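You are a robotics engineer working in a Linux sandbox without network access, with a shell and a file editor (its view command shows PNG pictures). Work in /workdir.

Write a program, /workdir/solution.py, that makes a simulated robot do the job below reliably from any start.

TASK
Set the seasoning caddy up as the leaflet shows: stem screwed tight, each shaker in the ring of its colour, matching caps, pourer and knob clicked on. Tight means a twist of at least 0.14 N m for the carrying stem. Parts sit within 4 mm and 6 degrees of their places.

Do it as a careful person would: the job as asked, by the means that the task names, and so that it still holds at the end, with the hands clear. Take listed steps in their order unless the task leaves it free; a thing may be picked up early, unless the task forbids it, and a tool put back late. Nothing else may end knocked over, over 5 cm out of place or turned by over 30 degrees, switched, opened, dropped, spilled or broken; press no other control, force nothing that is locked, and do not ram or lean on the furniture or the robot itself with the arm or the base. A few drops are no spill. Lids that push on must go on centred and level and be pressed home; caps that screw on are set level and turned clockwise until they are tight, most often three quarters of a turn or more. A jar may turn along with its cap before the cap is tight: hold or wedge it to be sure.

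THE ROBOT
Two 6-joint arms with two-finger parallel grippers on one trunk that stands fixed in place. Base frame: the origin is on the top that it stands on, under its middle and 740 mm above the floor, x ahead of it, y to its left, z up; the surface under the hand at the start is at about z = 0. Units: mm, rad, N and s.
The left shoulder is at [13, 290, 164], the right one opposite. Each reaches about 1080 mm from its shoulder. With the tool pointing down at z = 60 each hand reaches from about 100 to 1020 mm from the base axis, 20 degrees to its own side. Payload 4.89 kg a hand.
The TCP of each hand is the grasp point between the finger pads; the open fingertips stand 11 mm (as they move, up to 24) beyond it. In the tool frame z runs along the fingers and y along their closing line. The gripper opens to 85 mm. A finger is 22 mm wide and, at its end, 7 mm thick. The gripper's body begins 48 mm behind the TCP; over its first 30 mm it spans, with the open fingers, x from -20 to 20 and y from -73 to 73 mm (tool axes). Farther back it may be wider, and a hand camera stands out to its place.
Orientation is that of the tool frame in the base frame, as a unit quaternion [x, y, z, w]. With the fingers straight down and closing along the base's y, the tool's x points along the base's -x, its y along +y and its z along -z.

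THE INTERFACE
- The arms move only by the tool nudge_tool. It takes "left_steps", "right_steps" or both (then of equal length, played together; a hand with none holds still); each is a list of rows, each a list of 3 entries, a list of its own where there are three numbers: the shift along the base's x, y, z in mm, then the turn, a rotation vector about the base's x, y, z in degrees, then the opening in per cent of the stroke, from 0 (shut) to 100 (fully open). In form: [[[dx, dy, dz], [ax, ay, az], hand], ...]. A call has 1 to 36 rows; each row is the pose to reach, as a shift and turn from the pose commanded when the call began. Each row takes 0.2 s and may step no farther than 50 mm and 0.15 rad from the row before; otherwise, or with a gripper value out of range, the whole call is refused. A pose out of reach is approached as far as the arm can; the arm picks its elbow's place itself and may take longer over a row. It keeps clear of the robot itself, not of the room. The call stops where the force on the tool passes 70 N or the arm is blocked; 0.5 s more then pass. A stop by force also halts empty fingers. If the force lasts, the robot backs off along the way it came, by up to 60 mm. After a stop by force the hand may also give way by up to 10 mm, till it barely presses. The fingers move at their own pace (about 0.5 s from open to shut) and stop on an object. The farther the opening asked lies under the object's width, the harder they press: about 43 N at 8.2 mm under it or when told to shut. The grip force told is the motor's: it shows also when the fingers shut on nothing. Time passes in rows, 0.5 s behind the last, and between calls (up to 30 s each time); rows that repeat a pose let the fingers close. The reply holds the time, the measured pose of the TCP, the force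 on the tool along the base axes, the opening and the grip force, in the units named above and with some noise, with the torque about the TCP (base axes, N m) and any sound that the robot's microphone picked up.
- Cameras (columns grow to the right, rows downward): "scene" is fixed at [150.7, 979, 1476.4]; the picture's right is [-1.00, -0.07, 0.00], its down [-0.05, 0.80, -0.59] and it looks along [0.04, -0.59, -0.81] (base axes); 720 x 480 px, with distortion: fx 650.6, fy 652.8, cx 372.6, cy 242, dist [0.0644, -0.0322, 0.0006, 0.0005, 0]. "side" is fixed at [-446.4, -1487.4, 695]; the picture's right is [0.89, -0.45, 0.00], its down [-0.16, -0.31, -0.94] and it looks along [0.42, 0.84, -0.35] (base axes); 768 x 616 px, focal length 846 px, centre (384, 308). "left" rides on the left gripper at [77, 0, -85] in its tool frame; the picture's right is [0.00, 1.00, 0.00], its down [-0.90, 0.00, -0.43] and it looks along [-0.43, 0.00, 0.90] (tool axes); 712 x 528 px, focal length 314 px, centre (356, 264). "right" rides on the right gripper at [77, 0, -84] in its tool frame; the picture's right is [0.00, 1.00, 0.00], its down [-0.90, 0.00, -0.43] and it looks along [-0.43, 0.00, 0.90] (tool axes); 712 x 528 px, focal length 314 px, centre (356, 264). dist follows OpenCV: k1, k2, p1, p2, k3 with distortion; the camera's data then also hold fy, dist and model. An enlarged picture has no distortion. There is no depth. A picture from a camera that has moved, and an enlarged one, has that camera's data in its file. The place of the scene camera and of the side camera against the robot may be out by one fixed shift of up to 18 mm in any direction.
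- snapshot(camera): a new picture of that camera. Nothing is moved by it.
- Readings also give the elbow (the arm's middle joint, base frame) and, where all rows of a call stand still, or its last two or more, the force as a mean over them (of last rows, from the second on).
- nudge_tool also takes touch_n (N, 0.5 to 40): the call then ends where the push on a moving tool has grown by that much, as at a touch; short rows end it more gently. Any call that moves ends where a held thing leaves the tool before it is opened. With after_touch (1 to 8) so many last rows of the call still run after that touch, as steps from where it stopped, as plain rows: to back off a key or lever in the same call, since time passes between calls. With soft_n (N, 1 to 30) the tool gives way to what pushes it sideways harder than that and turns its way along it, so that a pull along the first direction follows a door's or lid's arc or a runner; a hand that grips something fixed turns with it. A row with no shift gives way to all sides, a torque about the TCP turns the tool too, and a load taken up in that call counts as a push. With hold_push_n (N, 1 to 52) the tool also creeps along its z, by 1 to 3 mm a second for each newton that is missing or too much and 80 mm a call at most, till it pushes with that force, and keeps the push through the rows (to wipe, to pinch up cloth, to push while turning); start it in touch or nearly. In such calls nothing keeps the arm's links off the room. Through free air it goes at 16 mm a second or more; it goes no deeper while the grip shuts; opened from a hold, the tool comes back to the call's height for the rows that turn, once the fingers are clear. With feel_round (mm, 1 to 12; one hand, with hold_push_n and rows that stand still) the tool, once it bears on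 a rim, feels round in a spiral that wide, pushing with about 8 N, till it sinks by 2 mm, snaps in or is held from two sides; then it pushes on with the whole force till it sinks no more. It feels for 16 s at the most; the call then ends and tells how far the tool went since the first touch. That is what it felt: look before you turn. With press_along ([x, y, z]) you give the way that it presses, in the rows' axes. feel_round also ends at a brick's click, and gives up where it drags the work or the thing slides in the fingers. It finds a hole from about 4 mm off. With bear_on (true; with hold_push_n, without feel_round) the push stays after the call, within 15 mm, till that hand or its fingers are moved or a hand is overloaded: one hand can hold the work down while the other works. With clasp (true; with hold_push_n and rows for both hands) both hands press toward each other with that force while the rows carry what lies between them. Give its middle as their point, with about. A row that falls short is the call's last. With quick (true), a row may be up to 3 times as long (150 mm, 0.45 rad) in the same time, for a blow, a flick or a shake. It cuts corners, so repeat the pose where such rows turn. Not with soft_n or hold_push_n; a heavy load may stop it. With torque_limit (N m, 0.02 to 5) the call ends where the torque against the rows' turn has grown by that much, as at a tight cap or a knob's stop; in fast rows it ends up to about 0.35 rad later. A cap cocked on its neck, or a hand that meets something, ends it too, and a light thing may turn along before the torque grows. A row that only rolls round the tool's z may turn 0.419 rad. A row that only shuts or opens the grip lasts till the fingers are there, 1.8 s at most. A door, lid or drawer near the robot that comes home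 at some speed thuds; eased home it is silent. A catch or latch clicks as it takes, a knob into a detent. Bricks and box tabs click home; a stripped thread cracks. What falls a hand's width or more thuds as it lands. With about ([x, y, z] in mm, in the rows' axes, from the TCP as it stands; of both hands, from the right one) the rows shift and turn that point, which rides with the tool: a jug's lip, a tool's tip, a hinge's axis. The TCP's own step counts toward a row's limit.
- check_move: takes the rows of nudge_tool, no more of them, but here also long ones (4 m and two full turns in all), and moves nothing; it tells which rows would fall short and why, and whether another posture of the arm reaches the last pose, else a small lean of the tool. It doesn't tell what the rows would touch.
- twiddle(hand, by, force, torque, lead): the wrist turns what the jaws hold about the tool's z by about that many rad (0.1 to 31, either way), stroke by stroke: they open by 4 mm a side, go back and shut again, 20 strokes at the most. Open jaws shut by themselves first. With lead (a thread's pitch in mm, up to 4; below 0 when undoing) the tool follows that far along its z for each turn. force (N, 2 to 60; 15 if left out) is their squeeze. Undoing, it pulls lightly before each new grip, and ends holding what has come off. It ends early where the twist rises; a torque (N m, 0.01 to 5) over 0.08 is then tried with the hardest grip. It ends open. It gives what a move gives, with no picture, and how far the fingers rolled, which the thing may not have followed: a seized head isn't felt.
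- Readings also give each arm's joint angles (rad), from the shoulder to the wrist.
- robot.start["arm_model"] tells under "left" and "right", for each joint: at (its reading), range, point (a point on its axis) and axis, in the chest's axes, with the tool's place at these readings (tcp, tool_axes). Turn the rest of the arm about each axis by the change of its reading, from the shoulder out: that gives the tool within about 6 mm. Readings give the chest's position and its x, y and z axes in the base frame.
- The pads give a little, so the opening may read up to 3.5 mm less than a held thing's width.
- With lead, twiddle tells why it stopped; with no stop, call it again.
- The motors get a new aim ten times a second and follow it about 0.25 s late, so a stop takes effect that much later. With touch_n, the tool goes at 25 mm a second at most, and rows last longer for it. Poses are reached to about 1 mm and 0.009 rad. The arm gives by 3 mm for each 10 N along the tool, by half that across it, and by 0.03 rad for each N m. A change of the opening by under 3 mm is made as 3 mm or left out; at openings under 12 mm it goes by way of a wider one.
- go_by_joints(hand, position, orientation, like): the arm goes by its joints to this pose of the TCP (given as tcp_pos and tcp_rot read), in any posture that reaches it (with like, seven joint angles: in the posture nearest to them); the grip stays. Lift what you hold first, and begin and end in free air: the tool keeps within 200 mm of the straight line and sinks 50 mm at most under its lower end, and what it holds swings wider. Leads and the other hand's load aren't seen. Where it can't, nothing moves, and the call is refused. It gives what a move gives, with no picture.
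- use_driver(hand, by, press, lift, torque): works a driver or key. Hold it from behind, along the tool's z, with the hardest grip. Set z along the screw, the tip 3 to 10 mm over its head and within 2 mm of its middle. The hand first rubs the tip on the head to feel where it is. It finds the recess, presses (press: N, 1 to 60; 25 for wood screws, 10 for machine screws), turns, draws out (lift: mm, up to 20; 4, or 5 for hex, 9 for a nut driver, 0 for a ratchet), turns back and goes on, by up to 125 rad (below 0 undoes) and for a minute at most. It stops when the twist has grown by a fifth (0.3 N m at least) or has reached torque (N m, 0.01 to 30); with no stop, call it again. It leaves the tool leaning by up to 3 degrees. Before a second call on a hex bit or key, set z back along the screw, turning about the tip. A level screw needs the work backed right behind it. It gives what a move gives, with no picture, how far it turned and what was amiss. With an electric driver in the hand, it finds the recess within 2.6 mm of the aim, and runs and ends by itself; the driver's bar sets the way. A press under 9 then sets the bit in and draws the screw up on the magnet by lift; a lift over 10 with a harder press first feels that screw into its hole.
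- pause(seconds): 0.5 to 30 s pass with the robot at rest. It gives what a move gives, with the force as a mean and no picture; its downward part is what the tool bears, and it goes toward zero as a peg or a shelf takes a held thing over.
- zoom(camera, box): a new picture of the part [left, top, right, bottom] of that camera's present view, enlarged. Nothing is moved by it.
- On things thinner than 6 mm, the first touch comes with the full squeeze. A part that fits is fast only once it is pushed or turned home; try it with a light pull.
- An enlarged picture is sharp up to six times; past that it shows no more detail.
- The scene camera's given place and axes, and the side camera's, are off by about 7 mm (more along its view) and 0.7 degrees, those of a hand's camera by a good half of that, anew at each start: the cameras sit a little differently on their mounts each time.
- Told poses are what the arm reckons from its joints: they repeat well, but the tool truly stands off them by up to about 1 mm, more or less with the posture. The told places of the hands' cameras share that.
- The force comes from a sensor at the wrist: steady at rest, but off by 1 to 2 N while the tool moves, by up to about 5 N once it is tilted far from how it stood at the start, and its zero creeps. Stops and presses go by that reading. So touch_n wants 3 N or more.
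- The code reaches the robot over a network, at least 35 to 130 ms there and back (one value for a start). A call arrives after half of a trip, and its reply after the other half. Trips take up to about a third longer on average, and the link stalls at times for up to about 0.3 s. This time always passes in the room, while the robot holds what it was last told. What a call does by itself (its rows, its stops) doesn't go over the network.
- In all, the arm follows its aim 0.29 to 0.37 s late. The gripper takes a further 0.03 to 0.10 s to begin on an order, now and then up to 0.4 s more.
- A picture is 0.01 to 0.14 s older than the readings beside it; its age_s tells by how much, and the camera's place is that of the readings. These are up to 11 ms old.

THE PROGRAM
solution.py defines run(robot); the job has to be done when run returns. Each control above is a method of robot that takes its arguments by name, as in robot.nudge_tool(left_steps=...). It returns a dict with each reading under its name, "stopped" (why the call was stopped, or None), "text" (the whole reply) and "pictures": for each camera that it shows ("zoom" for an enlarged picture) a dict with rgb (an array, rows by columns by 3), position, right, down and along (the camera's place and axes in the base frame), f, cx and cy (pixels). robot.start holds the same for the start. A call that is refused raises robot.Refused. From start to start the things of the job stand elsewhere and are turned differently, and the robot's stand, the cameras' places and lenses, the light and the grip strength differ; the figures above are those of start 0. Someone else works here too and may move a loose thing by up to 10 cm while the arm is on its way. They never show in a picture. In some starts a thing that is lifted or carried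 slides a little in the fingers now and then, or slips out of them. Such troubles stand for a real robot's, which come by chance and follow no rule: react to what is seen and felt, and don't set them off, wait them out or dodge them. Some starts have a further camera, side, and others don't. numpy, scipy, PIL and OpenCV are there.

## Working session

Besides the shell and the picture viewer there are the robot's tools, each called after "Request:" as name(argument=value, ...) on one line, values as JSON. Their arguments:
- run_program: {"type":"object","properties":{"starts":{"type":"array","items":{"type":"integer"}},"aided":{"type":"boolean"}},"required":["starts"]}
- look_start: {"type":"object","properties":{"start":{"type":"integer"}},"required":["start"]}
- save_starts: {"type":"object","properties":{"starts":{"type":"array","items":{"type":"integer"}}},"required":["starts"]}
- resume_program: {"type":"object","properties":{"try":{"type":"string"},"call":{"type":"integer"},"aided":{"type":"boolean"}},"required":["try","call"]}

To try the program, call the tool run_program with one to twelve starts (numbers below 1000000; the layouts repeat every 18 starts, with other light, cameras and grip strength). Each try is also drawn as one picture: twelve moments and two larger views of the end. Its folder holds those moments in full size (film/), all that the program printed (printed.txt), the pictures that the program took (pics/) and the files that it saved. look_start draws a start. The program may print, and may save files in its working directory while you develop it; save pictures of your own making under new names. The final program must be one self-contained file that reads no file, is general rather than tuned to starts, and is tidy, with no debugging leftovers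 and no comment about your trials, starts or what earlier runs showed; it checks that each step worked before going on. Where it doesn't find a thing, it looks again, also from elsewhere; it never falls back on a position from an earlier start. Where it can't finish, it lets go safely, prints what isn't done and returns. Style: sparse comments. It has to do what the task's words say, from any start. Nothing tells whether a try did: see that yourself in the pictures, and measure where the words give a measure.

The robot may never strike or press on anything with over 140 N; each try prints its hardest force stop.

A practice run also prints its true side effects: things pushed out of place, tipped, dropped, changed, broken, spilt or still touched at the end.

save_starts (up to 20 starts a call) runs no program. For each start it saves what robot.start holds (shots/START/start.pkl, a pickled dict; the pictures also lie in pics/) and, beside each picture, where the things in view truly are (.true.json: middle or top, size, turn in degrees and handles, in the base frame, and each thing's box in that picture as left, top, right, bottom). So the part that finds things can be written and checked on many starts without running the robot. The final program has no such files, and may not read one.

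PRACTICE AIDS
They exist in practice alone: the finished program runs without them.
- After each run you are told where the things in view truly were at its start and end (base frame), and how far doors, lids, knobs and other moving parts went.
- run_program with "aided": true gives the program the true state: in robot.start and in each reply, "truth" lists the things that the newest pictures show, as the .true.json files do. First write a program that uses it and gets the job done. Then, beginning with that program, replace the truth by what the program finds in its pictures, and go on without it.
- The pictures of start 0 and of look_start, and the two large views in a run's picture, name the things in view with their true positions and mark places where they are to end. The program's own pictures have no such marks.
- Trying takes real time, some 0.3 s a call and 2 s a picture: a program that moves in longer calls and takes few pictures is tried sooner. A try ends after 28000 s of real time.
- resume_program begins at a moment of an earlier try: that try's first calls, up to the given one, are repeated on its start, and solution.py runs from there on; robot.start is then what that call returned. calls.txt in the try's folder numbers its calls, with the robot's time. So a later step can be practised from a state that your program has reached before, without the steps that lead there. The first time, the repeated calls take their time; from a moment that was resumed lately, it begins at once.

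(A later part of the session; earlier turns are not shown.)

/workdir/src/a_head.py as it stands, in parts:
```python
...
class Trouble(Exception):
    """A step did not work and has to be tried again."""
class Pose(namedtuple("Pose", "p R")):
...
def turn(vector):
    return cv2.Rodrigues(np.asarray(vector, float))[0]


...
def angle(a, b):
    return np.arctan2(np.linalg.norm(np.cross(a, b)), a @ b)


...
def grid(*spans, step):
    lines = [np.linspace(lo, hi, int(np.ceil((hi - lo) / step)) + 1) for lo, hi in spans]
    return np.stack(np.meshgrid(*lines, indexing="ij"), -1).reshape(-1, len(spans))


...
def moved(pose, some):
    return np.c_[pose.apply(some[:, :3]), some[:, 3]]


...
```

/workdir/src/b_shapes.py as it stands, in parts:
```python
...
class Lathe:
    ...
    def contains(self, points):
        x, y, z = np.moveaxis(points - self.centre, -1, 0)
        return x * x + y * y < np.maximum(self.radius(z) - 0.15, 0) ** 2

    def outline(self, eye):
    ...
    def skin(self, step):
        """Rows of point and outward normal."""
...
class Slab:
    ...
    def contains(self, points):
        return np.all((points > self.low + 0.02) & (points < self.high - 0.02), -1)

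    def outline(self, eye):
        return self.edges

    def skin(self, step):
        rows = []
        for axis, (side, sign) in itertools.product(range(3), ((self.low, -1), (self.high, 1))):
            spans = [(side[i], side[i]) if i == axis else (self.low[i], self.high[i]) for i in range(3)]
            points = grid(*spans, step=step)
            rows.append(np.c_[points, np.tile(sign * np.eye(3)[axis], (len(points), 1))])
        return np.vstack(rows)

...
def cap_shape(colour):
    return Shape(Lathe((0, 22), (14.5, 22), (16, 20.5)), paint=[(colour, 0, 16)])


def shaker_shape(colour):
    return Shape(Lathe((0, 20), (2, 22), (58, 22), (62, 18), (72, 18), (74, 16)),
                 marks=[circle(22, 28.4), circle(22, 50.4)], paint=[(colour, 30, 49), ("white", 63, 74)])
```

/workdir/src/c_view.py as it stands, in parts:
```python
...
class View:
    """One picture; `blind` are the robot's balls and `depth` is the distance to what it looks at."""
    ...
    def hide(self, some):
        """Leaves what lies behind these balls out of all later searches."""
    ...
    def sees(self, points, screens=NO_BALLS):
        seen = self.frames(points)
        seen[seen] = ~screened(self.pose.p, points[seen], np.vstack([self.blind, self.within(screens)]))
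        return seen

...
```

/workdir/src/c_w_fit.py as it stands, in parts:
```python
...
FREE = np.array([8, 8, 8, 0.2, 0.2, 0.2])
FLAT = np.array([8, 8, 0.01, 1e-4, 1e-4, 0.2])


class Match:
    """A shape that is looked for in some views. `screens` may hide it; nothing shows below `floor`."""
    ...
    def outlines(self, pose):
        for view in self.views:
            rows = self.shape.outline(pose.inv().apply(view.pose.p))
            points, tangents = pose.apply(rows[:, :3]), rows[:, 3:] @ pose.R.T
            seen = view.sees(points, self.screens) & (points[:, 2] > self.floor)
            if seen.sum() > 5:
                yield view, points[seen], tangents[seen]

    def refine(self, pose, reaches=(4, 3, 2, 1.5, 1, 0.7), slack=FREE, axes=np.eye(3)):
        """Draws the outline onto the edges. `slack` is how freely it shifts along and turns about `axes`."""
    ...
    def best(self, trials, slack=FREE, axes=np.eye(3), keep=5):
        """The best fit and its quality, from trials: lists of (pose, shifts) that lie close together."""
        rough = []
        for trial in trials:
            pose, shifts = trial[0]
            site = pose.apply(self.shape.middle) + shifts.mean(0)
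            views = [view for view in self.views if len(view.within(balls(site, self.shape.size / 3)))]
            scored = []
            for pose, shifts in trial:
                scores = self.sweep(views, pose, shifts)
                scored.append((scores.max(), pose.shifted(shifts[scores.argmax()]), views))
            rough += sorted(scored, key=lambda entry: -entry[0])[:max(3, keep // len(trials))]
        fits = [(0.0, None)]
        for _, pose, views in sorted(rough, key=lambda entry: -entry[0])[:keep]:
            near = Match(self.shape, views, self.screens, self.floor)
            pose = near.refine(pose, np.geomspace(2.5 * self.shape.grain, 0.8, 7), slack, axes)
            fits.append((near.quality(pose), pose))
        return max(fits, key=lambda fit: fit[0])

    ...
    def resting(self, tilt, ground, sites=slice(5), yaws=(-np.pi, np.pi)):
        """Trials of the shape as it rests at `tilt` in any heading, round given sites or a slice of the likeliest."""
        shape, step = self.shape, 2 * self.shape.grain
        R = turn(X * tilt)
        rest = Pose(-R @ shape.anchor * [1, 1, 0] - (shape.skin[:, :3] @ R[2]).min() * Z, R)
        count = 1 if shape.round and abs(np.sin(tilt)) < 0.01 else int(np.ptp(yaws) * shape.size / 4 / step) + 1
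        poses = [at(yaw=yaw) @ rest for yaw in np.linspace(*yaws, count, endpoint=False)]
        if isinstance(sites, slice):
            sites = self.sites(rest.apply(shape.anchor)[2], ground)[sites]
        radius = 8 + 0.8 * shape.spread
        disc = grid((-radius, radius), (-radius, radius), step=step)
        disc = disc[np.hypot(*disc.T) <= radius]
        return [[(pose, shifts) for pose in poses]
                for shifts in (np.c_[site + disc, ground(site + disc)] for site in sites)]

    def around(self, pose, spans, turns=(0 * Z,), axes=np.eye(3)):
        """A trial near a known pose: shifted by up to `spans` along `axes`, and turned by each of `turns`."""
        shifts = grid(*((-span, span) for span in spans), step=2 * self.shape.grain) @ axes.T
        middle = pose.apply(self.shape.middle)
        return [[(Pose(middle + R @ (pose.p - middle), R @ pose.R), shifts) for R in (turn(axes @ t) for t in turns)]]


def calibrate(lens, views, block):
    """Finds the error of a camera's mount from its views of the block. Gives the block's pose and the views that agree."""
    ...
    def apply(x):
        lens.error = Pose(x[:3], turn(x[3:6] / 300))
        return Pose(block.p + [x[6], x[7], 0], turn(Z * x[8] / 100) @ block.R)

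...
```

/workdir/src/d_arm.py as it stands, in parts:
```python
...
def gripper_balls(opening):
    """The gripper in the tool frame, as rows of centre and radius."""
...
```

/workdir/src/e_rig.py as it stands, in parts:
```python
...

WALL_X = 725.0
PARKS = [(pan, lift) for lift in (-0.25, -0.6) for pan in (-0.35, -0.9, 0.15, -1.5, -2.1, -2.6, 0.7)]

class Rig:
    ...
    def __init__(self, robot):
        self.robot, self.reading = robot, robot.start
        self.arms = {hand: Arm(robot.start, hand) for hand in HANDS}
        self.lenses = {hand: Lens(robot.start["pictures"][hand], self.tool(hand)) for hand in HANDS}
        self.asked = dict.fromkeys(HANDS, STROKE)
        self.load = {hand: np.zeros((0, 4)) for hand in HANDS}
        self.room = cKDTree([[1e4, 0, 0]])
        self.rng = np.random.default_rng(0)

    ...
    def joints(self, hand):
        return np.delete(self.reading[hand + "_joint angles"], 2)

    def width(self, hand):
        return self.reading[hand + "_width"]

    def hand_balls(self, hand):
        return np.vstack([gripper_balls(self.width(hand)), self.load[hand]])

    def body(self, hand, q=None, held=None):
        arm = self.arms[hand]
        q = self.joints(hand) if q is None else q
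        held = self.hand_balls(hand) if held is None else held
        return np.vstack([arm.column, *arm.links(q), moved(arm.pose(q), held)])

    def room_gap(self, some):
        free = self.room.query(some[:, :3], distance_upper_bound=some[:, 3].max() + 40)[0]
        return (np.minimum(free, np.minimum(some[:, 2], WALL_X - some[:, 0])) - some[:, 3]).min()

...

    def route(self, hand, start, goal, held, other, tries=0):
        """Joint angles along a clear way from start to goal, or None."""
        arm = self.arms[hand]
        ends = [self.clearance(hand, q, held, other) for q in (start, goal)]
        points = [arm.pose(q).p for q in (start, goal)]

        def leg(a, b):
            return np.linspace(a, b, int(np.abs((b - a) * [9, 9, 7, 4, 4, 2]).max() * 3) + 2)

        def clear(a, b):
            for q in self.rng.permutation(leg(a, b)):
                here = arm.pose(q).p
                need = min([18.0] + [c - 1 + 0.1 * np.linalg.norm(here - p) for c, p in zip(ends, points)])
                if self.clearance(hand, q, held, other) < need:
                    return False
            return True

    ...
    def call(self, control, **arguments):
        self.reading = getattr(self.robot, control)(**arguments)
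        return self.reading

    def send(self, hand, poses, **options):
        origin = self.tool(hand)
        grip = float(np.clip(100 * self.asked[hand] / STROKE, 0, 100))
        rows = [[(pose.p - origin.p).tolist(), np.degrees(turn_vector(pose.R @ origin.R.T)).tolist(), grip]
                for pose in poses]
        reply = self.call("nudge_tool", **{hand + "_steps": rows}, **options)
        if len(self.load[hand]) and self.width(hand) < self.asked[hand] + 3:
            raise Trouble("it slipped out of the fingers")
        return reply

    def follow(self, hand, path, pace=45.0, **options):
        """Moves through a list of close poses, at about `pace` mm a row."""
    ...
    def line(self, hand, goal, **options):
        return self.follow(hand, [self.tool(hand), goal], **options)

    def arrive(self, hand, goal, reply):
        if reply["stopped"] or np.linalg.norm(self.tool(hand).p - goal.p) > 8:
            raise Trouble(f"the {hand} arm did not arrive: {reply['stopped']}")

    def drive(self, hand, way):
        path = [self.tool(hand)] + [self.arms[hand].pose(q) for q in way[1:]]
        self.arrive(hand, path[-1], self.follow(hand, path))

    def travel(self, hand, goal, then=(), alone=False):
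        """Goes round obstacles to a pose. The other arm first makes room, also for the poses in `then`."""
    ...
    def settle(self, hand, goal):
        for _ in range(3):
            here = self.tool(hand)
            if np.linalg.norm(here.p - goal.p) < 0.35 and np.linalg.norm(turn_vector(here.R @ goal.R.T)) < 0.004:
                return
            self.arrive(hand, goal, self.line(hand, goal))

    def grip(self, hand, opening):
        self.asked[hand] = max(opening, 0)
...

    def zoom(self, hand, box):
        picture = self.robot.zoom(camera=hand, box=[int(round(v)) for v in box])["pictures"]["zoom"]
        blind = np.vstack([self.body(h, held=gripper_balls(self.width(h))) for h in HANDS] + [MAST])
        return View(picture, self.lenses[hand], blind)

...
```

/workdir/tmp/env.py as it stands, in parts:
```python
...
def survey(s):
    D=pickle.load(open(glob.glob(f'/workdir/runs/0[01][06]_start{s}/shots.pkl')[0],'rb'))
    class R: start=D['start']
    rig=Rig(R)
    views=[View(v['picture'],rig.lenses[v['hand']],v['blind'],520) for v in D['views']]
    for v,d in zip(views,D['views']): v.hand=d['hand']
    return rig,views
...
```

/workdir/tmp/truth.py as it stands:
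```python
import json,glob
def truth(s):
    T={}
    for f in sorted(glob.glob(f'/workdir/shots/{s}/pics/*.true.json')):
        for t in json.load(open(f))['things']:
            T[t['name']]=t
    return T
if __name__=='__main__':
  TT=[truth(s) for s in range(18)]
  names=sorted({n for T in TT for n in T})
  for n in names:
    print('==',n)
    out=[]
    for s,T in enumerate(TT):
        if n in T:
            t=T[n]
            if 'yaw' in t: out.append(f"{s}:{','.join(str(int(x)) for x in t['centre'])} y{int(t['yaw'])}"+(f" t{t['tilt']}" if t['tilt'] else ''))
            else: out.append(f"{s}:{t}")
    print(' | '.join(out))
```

```bash
cd /workdir; sed -i 's/radius = 8 + 0.8 \* shape.spread/radius = 13 + 0.8 * shape.spread/' src/c_w_fit.py
python - <<'E'
s=open('src/e_rig.py').read()
s=s.replace('''        self.load = {hand: np.zeros((0, 4)) for hand in HANDS}
        self.room = cKDTree([[1e4, 0, 0]])
''','''        self.load = dict.fromkeys(HANDS, NO_BALLS)
        self.room, self.floor = cKDTree([[1e4, 0, 0]]), UNSEEN_TOP
        self.snaps = 0
''')
s=s.replace("WALL_X = 725.0\n","WALL_X, UNSEEN_TOP, CLOTH_TOP = 725.0, 135.0, 30.0\n")
a=s.index('    def room_gap('); b=s.index('    def route(')
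s=s[:a]+'''    def room_gap(self, some, floor):
        free = self.room.query(some[:, :3], distance_upper_bound=some[:, 3].max() + 30)[0]
        return (np.minimum(free, np.minimum(some[:, 2] - floor, WALL_X - some[:, 0])) - some[:, 3]).min()

    def clearance(self, hand, q, held, other, floor=0.0):
        """The least room round an arm at joints q; `held` rides on its tool, `other` is the other arm."""
        if q is None:
            return -np.inf
        arm = self.arms[hand]
        upper, fore, wrist = arm.links(q)
        end = moved(arm.pose(q), held)
        links = np.vstack([upper, fore, wrist])
        robot = min(gap(np.vstack([end, links]), np.vstack([other, MAST])), gap(end, fore),
                    gap(np.vstack([end, wrist]), np.vstack([arm.column, upper])), gap(fore, arm.column))
        return min(self.room_gap(end, floor), self.room_gap(links, 0) - 5, robot - 15)

    def room_at(self, hand, pose, held):
        """The clearance at a tool pose once the other arm is out of the way."""
        return self.clearance(hand, self.arms[hand].joints(pose), held, self.arms[OTHER[hand]].column)

'''+s[b:]
s=s.replace("ends = [self.clearance(hand, q, held, other) for q in (start, goal)]","ends = [self.clearance(hand, q, held, other, self.floor) for q in (start, goal)]")
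s=s.replace("if self.clearance(hand, q, held, other) < need:","if self.clearance(hand, q, held, other, self.floor) < need:")
s=s.replace("need = min([18.0]","need = min([20.0]")
s=s.replace('''        self.reading = getattr(self.robot, control)(**arguments)
''','''        self.reading = getattr(self.robot, control)(**arguments)
        self.snaps += any(sound in str(self.reading.get("heard")) for sound in ("snap", "click"))
''')
s=s.replace('''        if len(self.load[hand]) and self.width(hand) < self.asked[hand] + 3:
            raise Trouble("it slipped out of the fingers")
        return reply
''','''        if len(self.load[hand]) and (self.width(hand) < self.asked[hand] + 3 or "left the tool" in str(reply["stopped"])):
            self.load[hand] = NO_BALLS
            raise Trouble("it slipped out of the fingers")
        return reply
''')
s=s.replace('''        self.arrive(hand, path[-1], self.follow(hand, path))
''','''        self.arrive(hand, path[-1], self.follow(hand, path, pace=28.0 if len(self.load[hand]) else 45.0))
''')
s=s.replace('''    def arrive(self, hand, goal, reply):
        if reply["stopped"] or np.linalg.norm(self.tool(hand).p - goal.p) > 8:''','''    def move(self, hand, goal, **options):
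        self.arrive(hand, goal, self.line(hand, goal, **options))

    def arrive(self, hand, goal, reply):
        if reply["stopped"] or np.linalg.norm(self.tool(hand).p - goal.p) > 5:''')
s=s.replace("            self.arrive(hand, goal, self.line(hand, goal))\n\n    def grip","            self.move(hand, goal)\n\n    def grip")
a=s.index('    def zoom(')
s=s[:a]+'''    def zoom(self, hand, box, depth, with_load=False):
        picture = self.robot.zoom(camera=hand, box=[int(round(v)) for v in box])["pictures"]["zoom"]
        blind = [self.body(h, held=gripper_balls(self.width(h)) if with_load else None) for h in HANDS]
        return View(picture, self.lenses[hand], np.vstack(blind + [MAST]), depth)

    def look(self, hand, point, size):
        """An enlarged picture of a region `size` mm across, in which held things count as seen."""
        tool, lens = self.tool(hand), self.lenses[hand]
        return self.zoom(hand, lens.box(tool, point, size), (tool @ lens.mount).inv().apply(point)[2], True)


'''
open('src/e_rig.py','w').write(s)
E
cat > src/f_parts.py <<'E'
# ---------------------------------------------------------------- the things of the job

Hold = namedtuple("Hold", "pose width")
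TOP, SIDE, BOTTOM = 0, 90, 180
ROUND = tuple(range(0, 360, 15))


def holds(point, width, reach, pitch, spins=ROUND):
    """Tool poses in a part's frame that pinch `point`, the fingertips' corners passing it by `reach`."""
    point = point * Z if np.isscalar(point) else np.array(point, float)
    leans = (0, 15, -15, 30, -30, 45, -45) if pitch == SIDE else (0, 15, -15, 30, -30)
    found = []
    for spin, lean, roll in itertools.product(spins, leans, (0, np.pi) if pitch == SIDE else (0,)):
        R = turn(Z * spin * DEG) @ turn(Y * (pitch + lean) * DEG) @ DOWN @ turn(Z * roll)
        bite = (reach - 11 * abs(np.sin(lean * DEG))) / np.cos(lean * DEG)
        if bite > 1:
            found.append(Hold(Pose(point + (bite - tip(width)) * R[:, 2], R), width))
    return found


class Thing:
    """Something on the table. `tilts` are the ways in which it may rest, in degrees, the likeliest first."""

    def __init__(self, name, shape, tilts=(0,), sites=None, yaws=(-180, 180)):
        self.name, self.shape, self.tilts, self.sites, self.yaws = name, shape, tilts, sites, yaws
        self.pose, self.lost, self.seated, self.hand = None, True, False, None
        self.doubts = []

    @property
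    def middle(self):
        return self.pose.apply(self.shape.middle)


class Part(Thing):
    """A thing that goes onto `base` at `seat` (in the block's frame), first meeting it `entry` mm higher."""

    def __init__(self, name, shape, tilts, base, seat, entry, fastening, grips):
        super().__init__(name, shape, tilts)
        self.base, self.seat, self.entry, self.fastening, self.holds = base, at(seat), entry, fastening, grips
        self.in_hand, self.done, self.tries = None, False, 0
        self.skin = cKDTree(np.vstack([solid.skin(2.0)[:, :3] for solid in shape.solids]))


def caddy_parts(block):
    """The parts in the order of the leaflet."""
    usual = (0, 90, 180, 70, 110, 20)
    stem = Part("stem", STEM, (0, 88), block, (*STUD, 32), 12, "screw",
                holds(100, 24.6, 10, TOP) + holds(50, 16, 7.5, SIDE) + holds(35, 16, 7.5, SIDE))
    knob = Part("knob", KNOB, usual, stem, (*STUD, 144), 12, "click",
                holds(23.5, 38, 10, TOP) + holds(23.5, 38, 14, SIDE) + holds(0, 24, 8, SIDE) + holds(6, 24, 6, BOTTOM))
    grips = holds(50, 44, 9, TOP) + holds(18, 44, 16, SIDE) + holds(47, 44, 16, SIDE) + holds(10, 44, 12, BOTTOM)
    shakers = [Part(f"{colour} shaker", shaker_shape(colour), usual, block, (*ring, FLOOR), 18, None, grips)
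               for colour, ring in RINGS.items()]
    grips = holds(9.5, 44, 6.5, TOP) + holds(7, 44, 12, SIDE) + holds(6.5, 44, 6.5, BOTTOM)
    caps = [Part(f"{colour} cap", cap_shape(colour), (0, 20, 180, 160, 90), shaker, (*ring, 74), 12, "click", grips)
            for (colour, ring), shaker in zip(RINGS.items(), shakers)]
    cruet = Part("cruet", CRUET, usual, block, (*CRUET_WELL, FLOOR), 18, None,
                 holds(101, 24, 9, TOP) + holds(28, 50, 18, SIDE) + holds(58, 50, 18, SIDE) + holds(12, 50, 14, BOTTOM))
    pourer = Part("pourer", POURER, (90, 75, 105, 0), cruet, (*CRUET_WELL, 106), 16, "click",
                  holds(23.5, 21, 6, TOP) + holds(2.5, 12.6, 8, SIDE) + holds(0, 12.6, 8, SIDE)
                  + holds(28.5, 21, 8, SIDE))
    across = (0, 180)
    grips = holds(26, 32, 6.5, TOP) + holds(8, 32, 8, BOTTOM)
    for x in (35, 50, 65):
        grips += holds((x, 0, 28), 12, 7.5, TOP, across) + holds((x, 0, 24), 12, 6, BOTTOM, across)
    for side, roll in itertools.product((1, -1), (0, np.pi)):
        R = turn(X * side * np.pi / 2) @ turn(Z * roll)
        grips.append(Hold(Pose(16 * Z + (12 - tip(32)) * R[:, 2], R), 32))
    scoop = Part("scoop", SCOOP, (0, 180, 90, -90), block, (*CUP_WELL, FLOOR), 18, None, grips)
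    return [stem, knob, *shakers, *caps, cruet, pourer, scoop]


E
cat > src/g_scene.py <<'E'
# ---------------------------------------------------------------- keeping track of the table

SURE, LIKELY = 0.5, 0.33
STATIONS = [(380, 260, 0), (330, 170, 90), (260, 150, 175), (400, 400, -90)]
FAR_STATIONS = [(470, 480, -150), (300, 560, -60), (220, 60, 20), (500, 330, 130), (400, 60, -120)]
TILES = (0, 30, 356, 294), (356, 30, 712, 294)


def pointing_down(point, yaw):
    return at(point, yaw) @ Pose(0 * Z, DOWN)


class Scene:
    """Where the things are, as far as the pictures have told."""

    def __init__(self, rig):
        self.rig = rig
        self.leaflet = Thing("leaflet", LEAFLET, (60,), grid((620, 620), (-160, 160), step=160), (-115, -65))
        self.block = Thing("block", BLOCK)
        self.boards = [Thing("board", shape, (0,), grid((330, 330), sorted((200 * side, 440 * side)), step=120),
                             (-135, -45)) for shape, side in ((BOARD, 1), (PEG_BOARD, -1))]
        self.parts = caddy_parts(self.block)

    def known(self, things, but=()):
        for part in self.parts:
            if part.hand:
                part.pose = self.rig.tool(part.hand) @ part.in_hand
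            elif part.seated:
                part.pose = self.block.pose @ part.seat
        return [thing for thing in things if thing.pose is not None and thing not in but]

    def ground(self, places):
        heights = np.zeros(len(places))
        for thing in self.known([self.block, *self.boards]):
            slab = thing.shape.solids[0]
            heights[slab.contains(thing.pose.inv().apply(np.c_[places, np.full(len(places), 4)]))] = slab.high[2]
        return heights

    def screens(self, *but):
        return np.vstack([NO_BALLS] + [moved(thing.pose, thing.shape.balls)
                                       for thing in self.known([self.leaflet, *self.parts], but) if not thing.lost])

    def map_room(self, *but):
        """Gives the arms their obstacles."""
        things = self.known([self.leaflet, self.block, *self.boards, *self.parts], but)
        self.rig.room = cKDTree(np.vstack([[1e4, 0, 0]] + [thing.pose.apply(thing.shape.skin[:, :3])
                                                           for thing in things if not thing.hand]))

    def match(self, thing, views):
        return Match(thing.shape, views, self.screens(thing), DECK + 0.5 if thing.seated else -np.inf)

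    def check(self, thing, views):
        """Follows a thing that the views show well, or marks it as lost."""
        match = self.match(thing, views)
        shown = [len(points) / len(thing.shape.outline(thing.pose.inv().apply(view.pose.p)))
                 for view, points, _ in match.outlines(thing.pose)]
        if max(shown, default=0) < (0.75 if isinstance(thing, Part) else 0.25):
            return
        slack = RESTING if isinstance(thing, Part) else FLAT
        pose = match.refine(thing.pose, slack=slack)
        quality = match.quality(pose)
        if quality < SURE:
            trials = match.around(thing.pose, (12, 12, 0), np.outer(range(-20, 21, 5), Z * DEG))
            quality, pose = max((quality, pose), match.best(trials, slack, keep=3), key=lambda fit: fit[0])
        thing.lost = quality < LIKELY
        if not thing.lost:
            thing.pose = pose

    def search(self, thing, views, least=LIKELY):
        match, best = self.match(thing, views), (least, None)
        batches = [slice(5), slice(5, 14)] if thing.sites is None else [thing.sites]
        rounds = [*itertools.product(batches, thing.tilts[:2]), *itertools.product(batches, thing.tilts[2:])]
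        for sites, tilt in rounds:
            trials = match.resting(tilt * DEG, self.ground if isinstance(thing, Part) else bare_table, sites,
                                   np.radians(thing.yaws))
            quality, pose = match.best(trials, FREE if isinstance(thing, Part) else FLAT)
            for place in thing.doubts if pose else ():
                quality *= 1 - 0.15 * (np.linalg.norm(pose.apply(thing.shape.middle) - place) < 15)
            best = max(best, (quality, pose), key=lambda fit: fit[0])
            if best[0] > (SURE if isinstance(thing, Part) else least):
                break
        if best[1]:
            thing.pose, thing.lost = best[1], False
        return best[0]

    def loose(self):
        """The parts that lie about, those first that are easiest to tell."""
        return sorted((part for part in self.parts if not part.seated and not part.hand),
                      key=lambda part: (part.shape.paint[0][0] == "metal" or part.shape is POURER,
                                        part.shape.size < 60, part.shape.paint[0][0] == "black"))

    def refresh(self, views, least=LIKELY):
        """Checks the block and the loose parts and searches for the lost ones. Tells whether all are known."""
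        things = [self.block, *self.loose()]
        for thing in things:
            if not thing.lost:
                self.check(thing, views)
        for thing in things:
            if thing.lost:
                for view in views:
                    view.hide(self.screens(*self.parts) if thing is self.block else self.screens())
                self.search(thing, views, least)
        self.map_room()
        return not any(thing.lost for thing in things)

    def scan(self, hand, station, offset=0 * Z):
        x, y, yaw = station
        side = 1 if hand == "left" else -1
        try:
            self.rig.travel(hand, pointing_down(offset + (x, side * y, 400), -side * yaw * DEG))
        except Trouble:
            return []
        return [self.rig.zoom(hand, tile, 520) for tile in TILES]

    def vantages(self, hand, point, height, count):
        """Clear tool poses over a point that look at it from well different sides."""
        held, found = self.rig.hand_balls(hand), []
        now = np.arctan2(*-self.rig.tool(hand).R[1::-1, 0])
        for yaw in now + np.radians([0, 170, -170, 90, -90, 130, -130, 45, -45]):
            pose = pointing_down([*point[:2], height], yaw) @ at((-20, 0, 0))
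            if all(pose.R[:, 0] @ other.R[:, 0] < 0.3 for other in found) and self.rig.room_at(hand, pose, held) > 20:
                found.append(pose)
        return found[:count]

    def tune(self, hand, views):
        """Calibrates a hand's camera on the block, from high views and from close ones."""
        rig, lens = self.rig, self.rig.lenses[hand]
        views = [view for view in views if view.lens is lens
                 and view.sees(self.block.pose.apply(BLOCK.marks[:, :3])).mean() > 0.5]
        close = []
        for pose in self.vantages(hand, self.block.middle, 200, 3):
            rig.travel(hand, pose)
            close.append(rig.look(hand, self.block.middle, 260))
        pose, agreeing = calibrate(lens, close + views, self.block.pose)
        if sum(view in agreeing for view in close) < 2:
            lens.error = at()
            raise Trouble("the views of the block disagree")
        self.block.pose = pose

    def explore(self, offset):
        rig = self.rig
        views = [view for hand in HANDS for station in STATIONS for view in self.scan(hand, station, offset)]
        for lens in rig.lenses.values():
            colours = np.vstack([view.image[::8, ::8].reshape(-1, 3) + 1.0 for view in views if view.lens is lens])
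            lens.gain = 1 / np.median(colours / colours.mean(1, keepdims=True), 0).astype(np.float32)
        self.search(self.leaflet, views, 0.25)
        for view in views:
            view.hide(self.screens())
        self.block.lost = True
        self.search(self.block, views, 0.07)
        if self.block.lost:
            raise Trouble("the block is not in sight")
        self.map_room()
        for hand in HANDS[::-1]:
            self.tune(hand, views)
        for thing in (self.leaflet, *self.boards):
            self.search(thing, views, 0.25)
        self.refresh(views)
        rig.floor = CLOTH_TOP

    def seek(self, thing):
        """Looks from one station after another, the nearest first, until nothing is missing."""
        last = self.block.middle if thing.pose is None else thing.middle
        stations = [(hand, station) for hand in HANDS for station in STATIONS + FAR_STATIONS]
        stations.sort(key=lambda s: np.hypot(s[1][0] - last[0], s[1][1] * (1 if s[0] == "left" else -1) - last[1])
                      + 150 * (s[1] in FAR_STATIONS))
        self.rig.floor, views = UNSEEN_TOP, []
        offset = self.rig.rng.uniform(-25, 25, 3)
        for count, (hand, station) in enumerate(stations, 1):
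            views += self.scan(hand, station, offset)
            if count in (2, 4, 8, 13, len(stations)):
                self.refresh(views, LIKELY if count > 2 else SURE)
                if not thing.lost:
                    break
        self.rig.floor = CLOTH_TOP
        if thing.lost:
            raise Trouble(f"the {thing.name} is not in sight")


E
python - <<'E'
s=open('/workdir/src/c_w_fit.py').read()
s=s.replace('''FLAT = np.array([8, 8, 0.01, 1e-4, 1e-4, 0.2])
''','''RESTING = np.array([8, 8, 1.5, 0.06, 0.06, 0.2])
FLAT = np.array([8, 8, 0.01, 1e-4, 1e-4, 0.2])
PINCHED = np.array([4, 0.5, 4, 0.01, 0.12, 0.05])


def bare_table(places):
    return np.zeros(len(places))
''')
s=s.replace("keep // len(trials))]","keep // len(trials))]")
open('/workdir/src/c_w_fit.py','w').write(s)
E
cat > tmp/s8.py <<'E'
exec(open('/workdir/tmp/env.py').read())
NAMES={'stem':'carrying stem','knob':'wooden knob','red shaker':'paprika shaker','black shaker':'pepper shaker','yellow shaker':'garlic shaker','blue shaker':'salt shaker','cruet':'oil cruet','pourer':'oil pourer','scoop':'measuring scoop'}
for s in map(int,sys.argv[1:]):
    rig,V=survey(s); T=truth(s%18); C=pickle.load(open(f'/workdir/tmp/cal_{s}.pkl','rb')); t0=time.time()
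    for h in HANDS: rig.lenses[h].error=Pose(*C['lens'][h][0]); rig.lenses[h].gain=C['lens'][h][1]
    sc=Scene(rig); sc.block.pose=Pose(*C['block']); sc.block.lost=False
    Q={}; orig=sc.search
    def search(th,views,least=LIKELY):
        t=time.time(); q=orig(th,views,least); Q[th]=(q,time.time()-t); return q
    sc.search=search
    for th in (sc.leaflet,*sc.boards): sc.search(th,V,.25)
    sc.refresh(V)
    o=f'{s} {time.time()-t0:.0f}s '+' '.join('%.2f'%Q[b][0] for b in (sc.leaflet,*sc.boards))+' | '
    for p in sc.parts:
        t=T[NAMES.get(p.name,p.name)]; q,dt=Q[p]
        if p.lost: o+=f'!!{p.name} LOST '; continue
        e=np.linalg.norm(p.middle-t['centre']); te=abs(np.degrees(angle(p.pose.axis,Z))-t['tilt'])
        o+=(f'!!{p.name}({q:.2f} e{e:.0f} t{te:.0f}) ' if e>6 or te>10 else f'{q:.2f}'[1:]+(f'({p.name} {dt:.0f}s) ' if dt>4 else ' '))
    print(o,flush=True)
    pickle.dump({th.name+str(i):tuple(th.pose) for i,th in enumerate([sc.leaflet,sc.block,*sc.boards,*sc.parts]) if th.pose is not None},open(f'/workdir/tmp/found_{s}.pkl','wb'))
E
git add -A >/dev/null; git commit -qm vision; time (python tmp/s8.py $(seq 18 26) > tmp/o1 & python tmp/s8.py $(seq 27 35) > tmp/o2; wait); cat tmp/o1 tmp/o2
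```

```text
18 19s 0.53 0.48 0.47 | .53 .80 .64 .63 .60 .57 .80 .65 .68 .80 .54 .55 .52 
19 37s 0.54 0.52 0.44 | .47(stem 10s) .74 .61 .56 .60 .53 .75 .65 .58 .76 .51 .47(pourer 11s) .52(scoop 4s) 
20 55s 0.47 0.50 0.44 | .49(stem 7s) .52 .52 !!black shaker LOST .59 .55 .59 .60 !!yellow cap(0.52 e2 t179) .71 .44(cruet 6s) .35(pourer 7s) .61 
21 36s 0.62 0.57 0.36 | .41(stem 6s) .58 .59 .56 .56 .53 .53 .55 .55 .74 .48(cruet 6s) .36(pourer 7s) .52 
22 19s 0.51 0.52 0.48 | .57 .78 .64 .52 .65 .64 .68 .69 .63 .80 .54 .55 .63 
23 52s 0.56 0.55 0.42 | .50 .78 .55 .44(black shaker 20s) .56 .57 .74 .71 .71 .79 .49(cruet 8s) .50(pourer 11s) .69 
24 47s 0.51 0.48 0.41 | .34(stem 7s) .52 .56 .47(black shaker 18s) .55 .55 .68 .57 .55 .68 .52 .45(pourer 7s) .56 
25 61s 0.42 0.59 0.38 | .45(stem 10s) .69 .53 .40(black shaker 26s) .56 .59 .56 .57 .57 .66 .52 .35(pourer 11s) .55 
26 35s 0.47 0.57 0.46 | .49(stem 9s) .74 .64 .57 .61 .54 .59 .75 .52 .72 .54 .38(pourer 10s) .55 
27 27s 0.51 0.51 0.42 | .50 .64 .58 .56 .57 .57 .72 .58 .65 .77 .53 .37(pourer 7s) .57 
28 67s 0.46 0.56 0.41 | .50(stem 7s) .60 .65 .41(black shaker 27s) .60 .59 .73 .61 .64 .75 .54 .41(pourer 9s) .58(scoop 12s) 
29 32s 0.57 0.50 0.39 | .54 .70 .59 .54 .57 .52 .60 .67 .58 .73 .47(cruet 10s) .45(pourer 6s) .50 
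30 45s 0.56 0.51 0.41 | .46(stem 7s) .74 .43(red shaker 8s) .56 .52 .43(blue shaker 5s) .54 .62 !!yellow cap(0.59 e3 t178) .76 .47(cruet 6s) .34(pourer 7s) .56 
31 51s 0.56 0.50 0.41 | .52 .53 .59 .52 .56 .59 .67 .69 .61 .71 .46(cruet 7s) .45(pourer 9s) .48(scoop 25s) 
32 40s 0.41 0.49 0.40 | .51 .55 .46(red shaker 7s) .60 .53 !!blue shaker(0.48 e4 t10) .54 .62 .69 .73 .35(cruet 7s) .44(pourer 6s) .57 
33 28s 0.49 0.58 0.38 | .56 .73 .63 .55 .61 .60 .78 .63 .54 .83 .46(cruet 7s) .44(pourer 8s) .57 
34 76s 0.50 0.45 0.42 | .49(stem 7s) .65 .47(red shaker 10s) .53 .48(yellow shaker 12s) .43(blue shaker 8s) !!red cap(0.50 e3 t178) .53 .67 .73 .46(cruet 9s) .38(pourer 9s) .58(scoop 9s) 
35 53s 0.52 0.51 0.43 | .59 .80 .59 .63 .63 .58 .74 .75 .64 .77 .54 .50(pourer 4s) .48(scoop 35s) bash: git: command not found
bash: git: command not found

real	7m1.020s
user	12m56.846s
sys	0m2.197s
```

```bash
cd /workdir; ls -la . src tmp | head -100; wc src/*.py
```

```text
.:
total 52
drwxr-xr-x  9 agent agent 4096 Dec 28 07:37 .
drwxr-xr-x 22 root  root  4096 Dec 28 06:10 ..
-rw-r--r--  1 agent agent   55 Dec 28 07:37 .gitignore
drwxr-xr-x  2 agent agent 4096 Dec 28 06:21 __pycache__
-rw-r--r--  1 agent agent 1864 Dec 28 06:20 devlib.py
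drwxr-xr-x  2 agent agent 4096 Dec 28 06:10 pics
drwxr-xr-x 31 agent agent 4096 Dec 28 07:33 runs
drwxr-xr-x 20 agent agent 4096 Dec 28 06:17 shots
-rw-r--r--  1 agent agent  758 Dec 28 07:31 solution.py
drwxr-xr-x  2 agent agent 4096 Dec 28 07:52 src
drwxr-xr-x  3 agent agent 4096 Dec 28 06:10 start0
drwxr-xr-x  3 agent agent 4096 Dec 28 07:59 tmp

src:
total 84
drwxr-xr-x 2 agent agent 4096 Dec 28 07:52 .
drwxr-xr-x 9 agent agent 4096 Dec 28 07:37 ..
-rw-r--r-- 1 agent agent 2562 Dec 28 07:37 a_head.py
-rw-r--r-- 1 agent agent 8392 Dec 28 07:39 b_shapes.py
-rw-r--r-- 1 agent agent 8524 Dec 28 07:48 c_view.py
-rw-r--r-- 1 agent agent 9654 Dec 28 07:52 c_w_fit.py
-rw-r--r-- 1 agent agent 5246 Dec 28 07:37 d_arm.py
-rw-r--r-- 1 agent agent 9993 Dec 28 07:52 e_rig.py
-rw-r--r-- 1 agent agent 3959 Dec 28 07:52 f_parts.py
-rw-r--r-- 1 agent agent 8877 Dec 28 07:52 g_scene.py

tmp:
total 13396
drwxr-xr-x 3 agent agent    4096 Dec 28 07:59 .
drwxr-xr-x 9 agent agent    4096 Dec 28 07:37 ..
drwxr-xr-x 2 agent agent    4096 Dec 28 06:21 __pycache__
-rw-r--r-- 1 agent agent 1221952 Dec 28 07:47 a.png
-rw-r--r-- 1 agent agent 2390822 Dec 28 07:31 b.png
-rw-r--r-- 1 agent agent   27738 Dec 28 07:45 bad_18_oil0.png
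-rw-r--r-- 1 agent agent   43112 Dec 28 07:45 bad_18_oil1.png
-rw-r--r-- 1 agent agent   21454 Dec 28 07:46 bad_19_carrying0.png
-rw-r--r-- 1 agent agent   52312 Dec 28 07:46 bad_19_carrying1.png
-rw-r--r-- 1 agent agent   28296 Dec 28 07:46 bad_19_oil0.png
-rw-r--r-- 1 agent agent   38117 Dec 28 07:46 bad_19_oil1.png
-rw-r--r-- 1 agent agent   22480 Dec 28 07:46 bad_20_black0.png
-rw-r--r-- 1 agent agent   35482 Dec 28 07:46 bad_20_black1.png
-rw-r--r-- 1 agent agent   43203 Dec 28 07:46 bad_20_garlic0.png
-rw-r--r-- 1 agent agent   35632 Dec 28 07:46 bad_20_garlic1.png
-rw-r--r-- 1 agent agent   25896 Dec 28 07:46 bad_20_oil0.png
-rw-r--r-- 1 agent agent   32747 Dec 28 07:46 bad_20_oil1.png
-rw-r--r-- 1 agent agent   32177 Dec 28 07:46 bad_20_pepper0.png
-rw-r--r-- 1 agent agent   37671 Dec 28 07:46 bad_20_pepper1.png
-rw-r--r-- 1 agent agent   31710 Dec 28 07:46 bad_20_wooden0.png
-rw-r--r-- 1 agent agent   32322 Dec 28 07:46 bad_20_wooden1.png
-rw-r--r-- 1 agent agent   41913 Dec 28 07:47 bad_21_black0.png
-rw-r--r-- 1 agent agent   40307 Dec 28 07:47 bad_21_black1.png
-rw-r--r-- 1 agent agent   24054 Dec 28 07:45 bad_22_oil0.png
-rw-r--r-- 1 agent agent   35998 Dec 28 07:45 bad_22_oil1.png
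-rw-r--r-- 1 agent agent   42422 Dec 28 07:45 bad_22_pepper0.png
-rw-r--r-- 1 agent agent   42964 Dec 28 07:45 bad_22_pepper1.png
-rw-r--r-- 1 agent agent   31127 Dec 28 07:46 bad_23_carrying0.png
-rw-r--r-- 1 agent agent   48441 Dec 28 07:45 bad_23_pepper0.png
-rw-r--r-- 1 agent agent   28534 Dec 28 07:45 bad_23_pepper1.png
-rw-r--r-- 1 agent agent   40731 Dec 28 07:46 bad_24_oil0.png
-rw-r--r-- 1 agent agent   41677 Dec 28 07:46 bad_24_oil1.png
-rw-r--r-- 1 agent agent   45556 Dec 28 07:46 bad_24_paprika0.png
-rw-r--r-- 1 agent agent   54408 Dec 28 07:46 bad_24_paprika1.png
-rw-r--r-- 1 agent agent   43513 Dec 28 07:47 bad_25_carrying0.png
-rw-r--r-- 1 agent agent   48136 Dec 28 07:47 bad_25_carrying1.png
-rw-r--r-- 1 agent agent   31651 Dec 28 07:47 bad_25_measuring0.png
-rw-r--r-- 1 agent agent   50534 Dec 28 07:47 bad_25_measuring1.png
-rw-r--r-- 1 agent agent     517 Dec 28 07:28 c1.py
-rw-r--r-- 1 agent agent     511 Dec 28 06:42 cal17.pkl
-rw-r--r-- 1 agent agent     511 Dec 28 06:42 cal5.pkl
-rw-r--r-- 1 agent agent     928 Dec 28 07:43 cal_18.pkl
-rw-r--r-- 1 agent agent     928 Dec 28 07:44 cal_19.pkl
-rw-r--r-- 1 agent agent     928 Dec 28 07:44 cal_20.pkl
-rw-r--r-- 1 agent agent     928 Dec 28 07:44 cal_21.pkl
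-rw-r--r-- 1 agent agent     928 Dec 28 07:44 cal_22.pkl
-rw-r--r-- 1 agent agent     928 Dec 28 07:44 cal_23.pkl
-rw-r--r-- 1 agent agent     928 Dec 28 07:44 cal_24.pkl
-rw-r--r-- 1 agent agent     928 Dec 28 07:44 cal_25.pkl
-rw-r--r-- 1 agent agent     928 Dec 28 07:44 cal_26.pkl
-rw-r--r-- 1 agent agent     928 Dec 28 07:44 cal_27.pkl
-rw-r--r-- 1 agent agent     928 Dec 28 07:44 cal_28.pkl
-rw-r--r-- 1 agent agent     928 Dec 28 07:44 cal_29.pkl
-rw-r--r-- 1 agent agent     928 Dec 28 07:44 cal_30.pkl
-rw-r--r-- 1 agent agent     928 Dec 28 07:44 cal_31.pkl
-rw-r--r-- 1 agent agent     928 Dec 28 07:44 cal_32.pkl
-rw-r--r-- 1 agent agent     928 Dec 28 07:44 cal_33.pkl
-rw-r--r-- 1 agent agent     928 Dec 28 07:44 cal_34.pkl
-rw-r--r-- 1 agent agent     928 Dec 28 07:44 cal_35.pkl
-rw-r--r-- 1 agent agent    1561 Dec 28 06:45 chk_arm.py
-rw-r--r-- 1 agent agent     758 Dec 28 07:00 dev0.py
-rw-r--r-- 1 agent agent    1907 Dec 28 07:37 env.py
-rw-r--r-- 1 agent agent    3043 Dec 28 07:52 found_18.pkl
-rw-r--r-- 1 agent agent    3043 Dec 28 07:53 found_19.pkl
-rw-r--r-- 1 agent agent    2867 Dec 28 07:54 found_20.pkl
-rw-r--r-- 1 agent agent    3043 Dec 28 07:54 found_21.pkl
-rw-r--r-- 1 agent agent    3043 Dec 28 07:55 found_22.pkl
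-rw-r--r-- 1 agent agent    3043 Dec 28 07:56 found_23.pkl
-rw-r--r-- 1 agent agent    3043 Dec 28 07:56 found_24.pkl
   98   325  2562 src/a_head.py
  169  1044  8392 src/b_shapes.py
  165  1059  8524 src/c_view.py
  172  1124  9654 src/c_w_fit.py
  101   798  5246 src/d_arm.py
  199  1143  9993 src/e_rig.py
   72   561  3959 src/f_parts.py
  179   963  8877 src/g_scene.py
 1155  7017 57207 total
```

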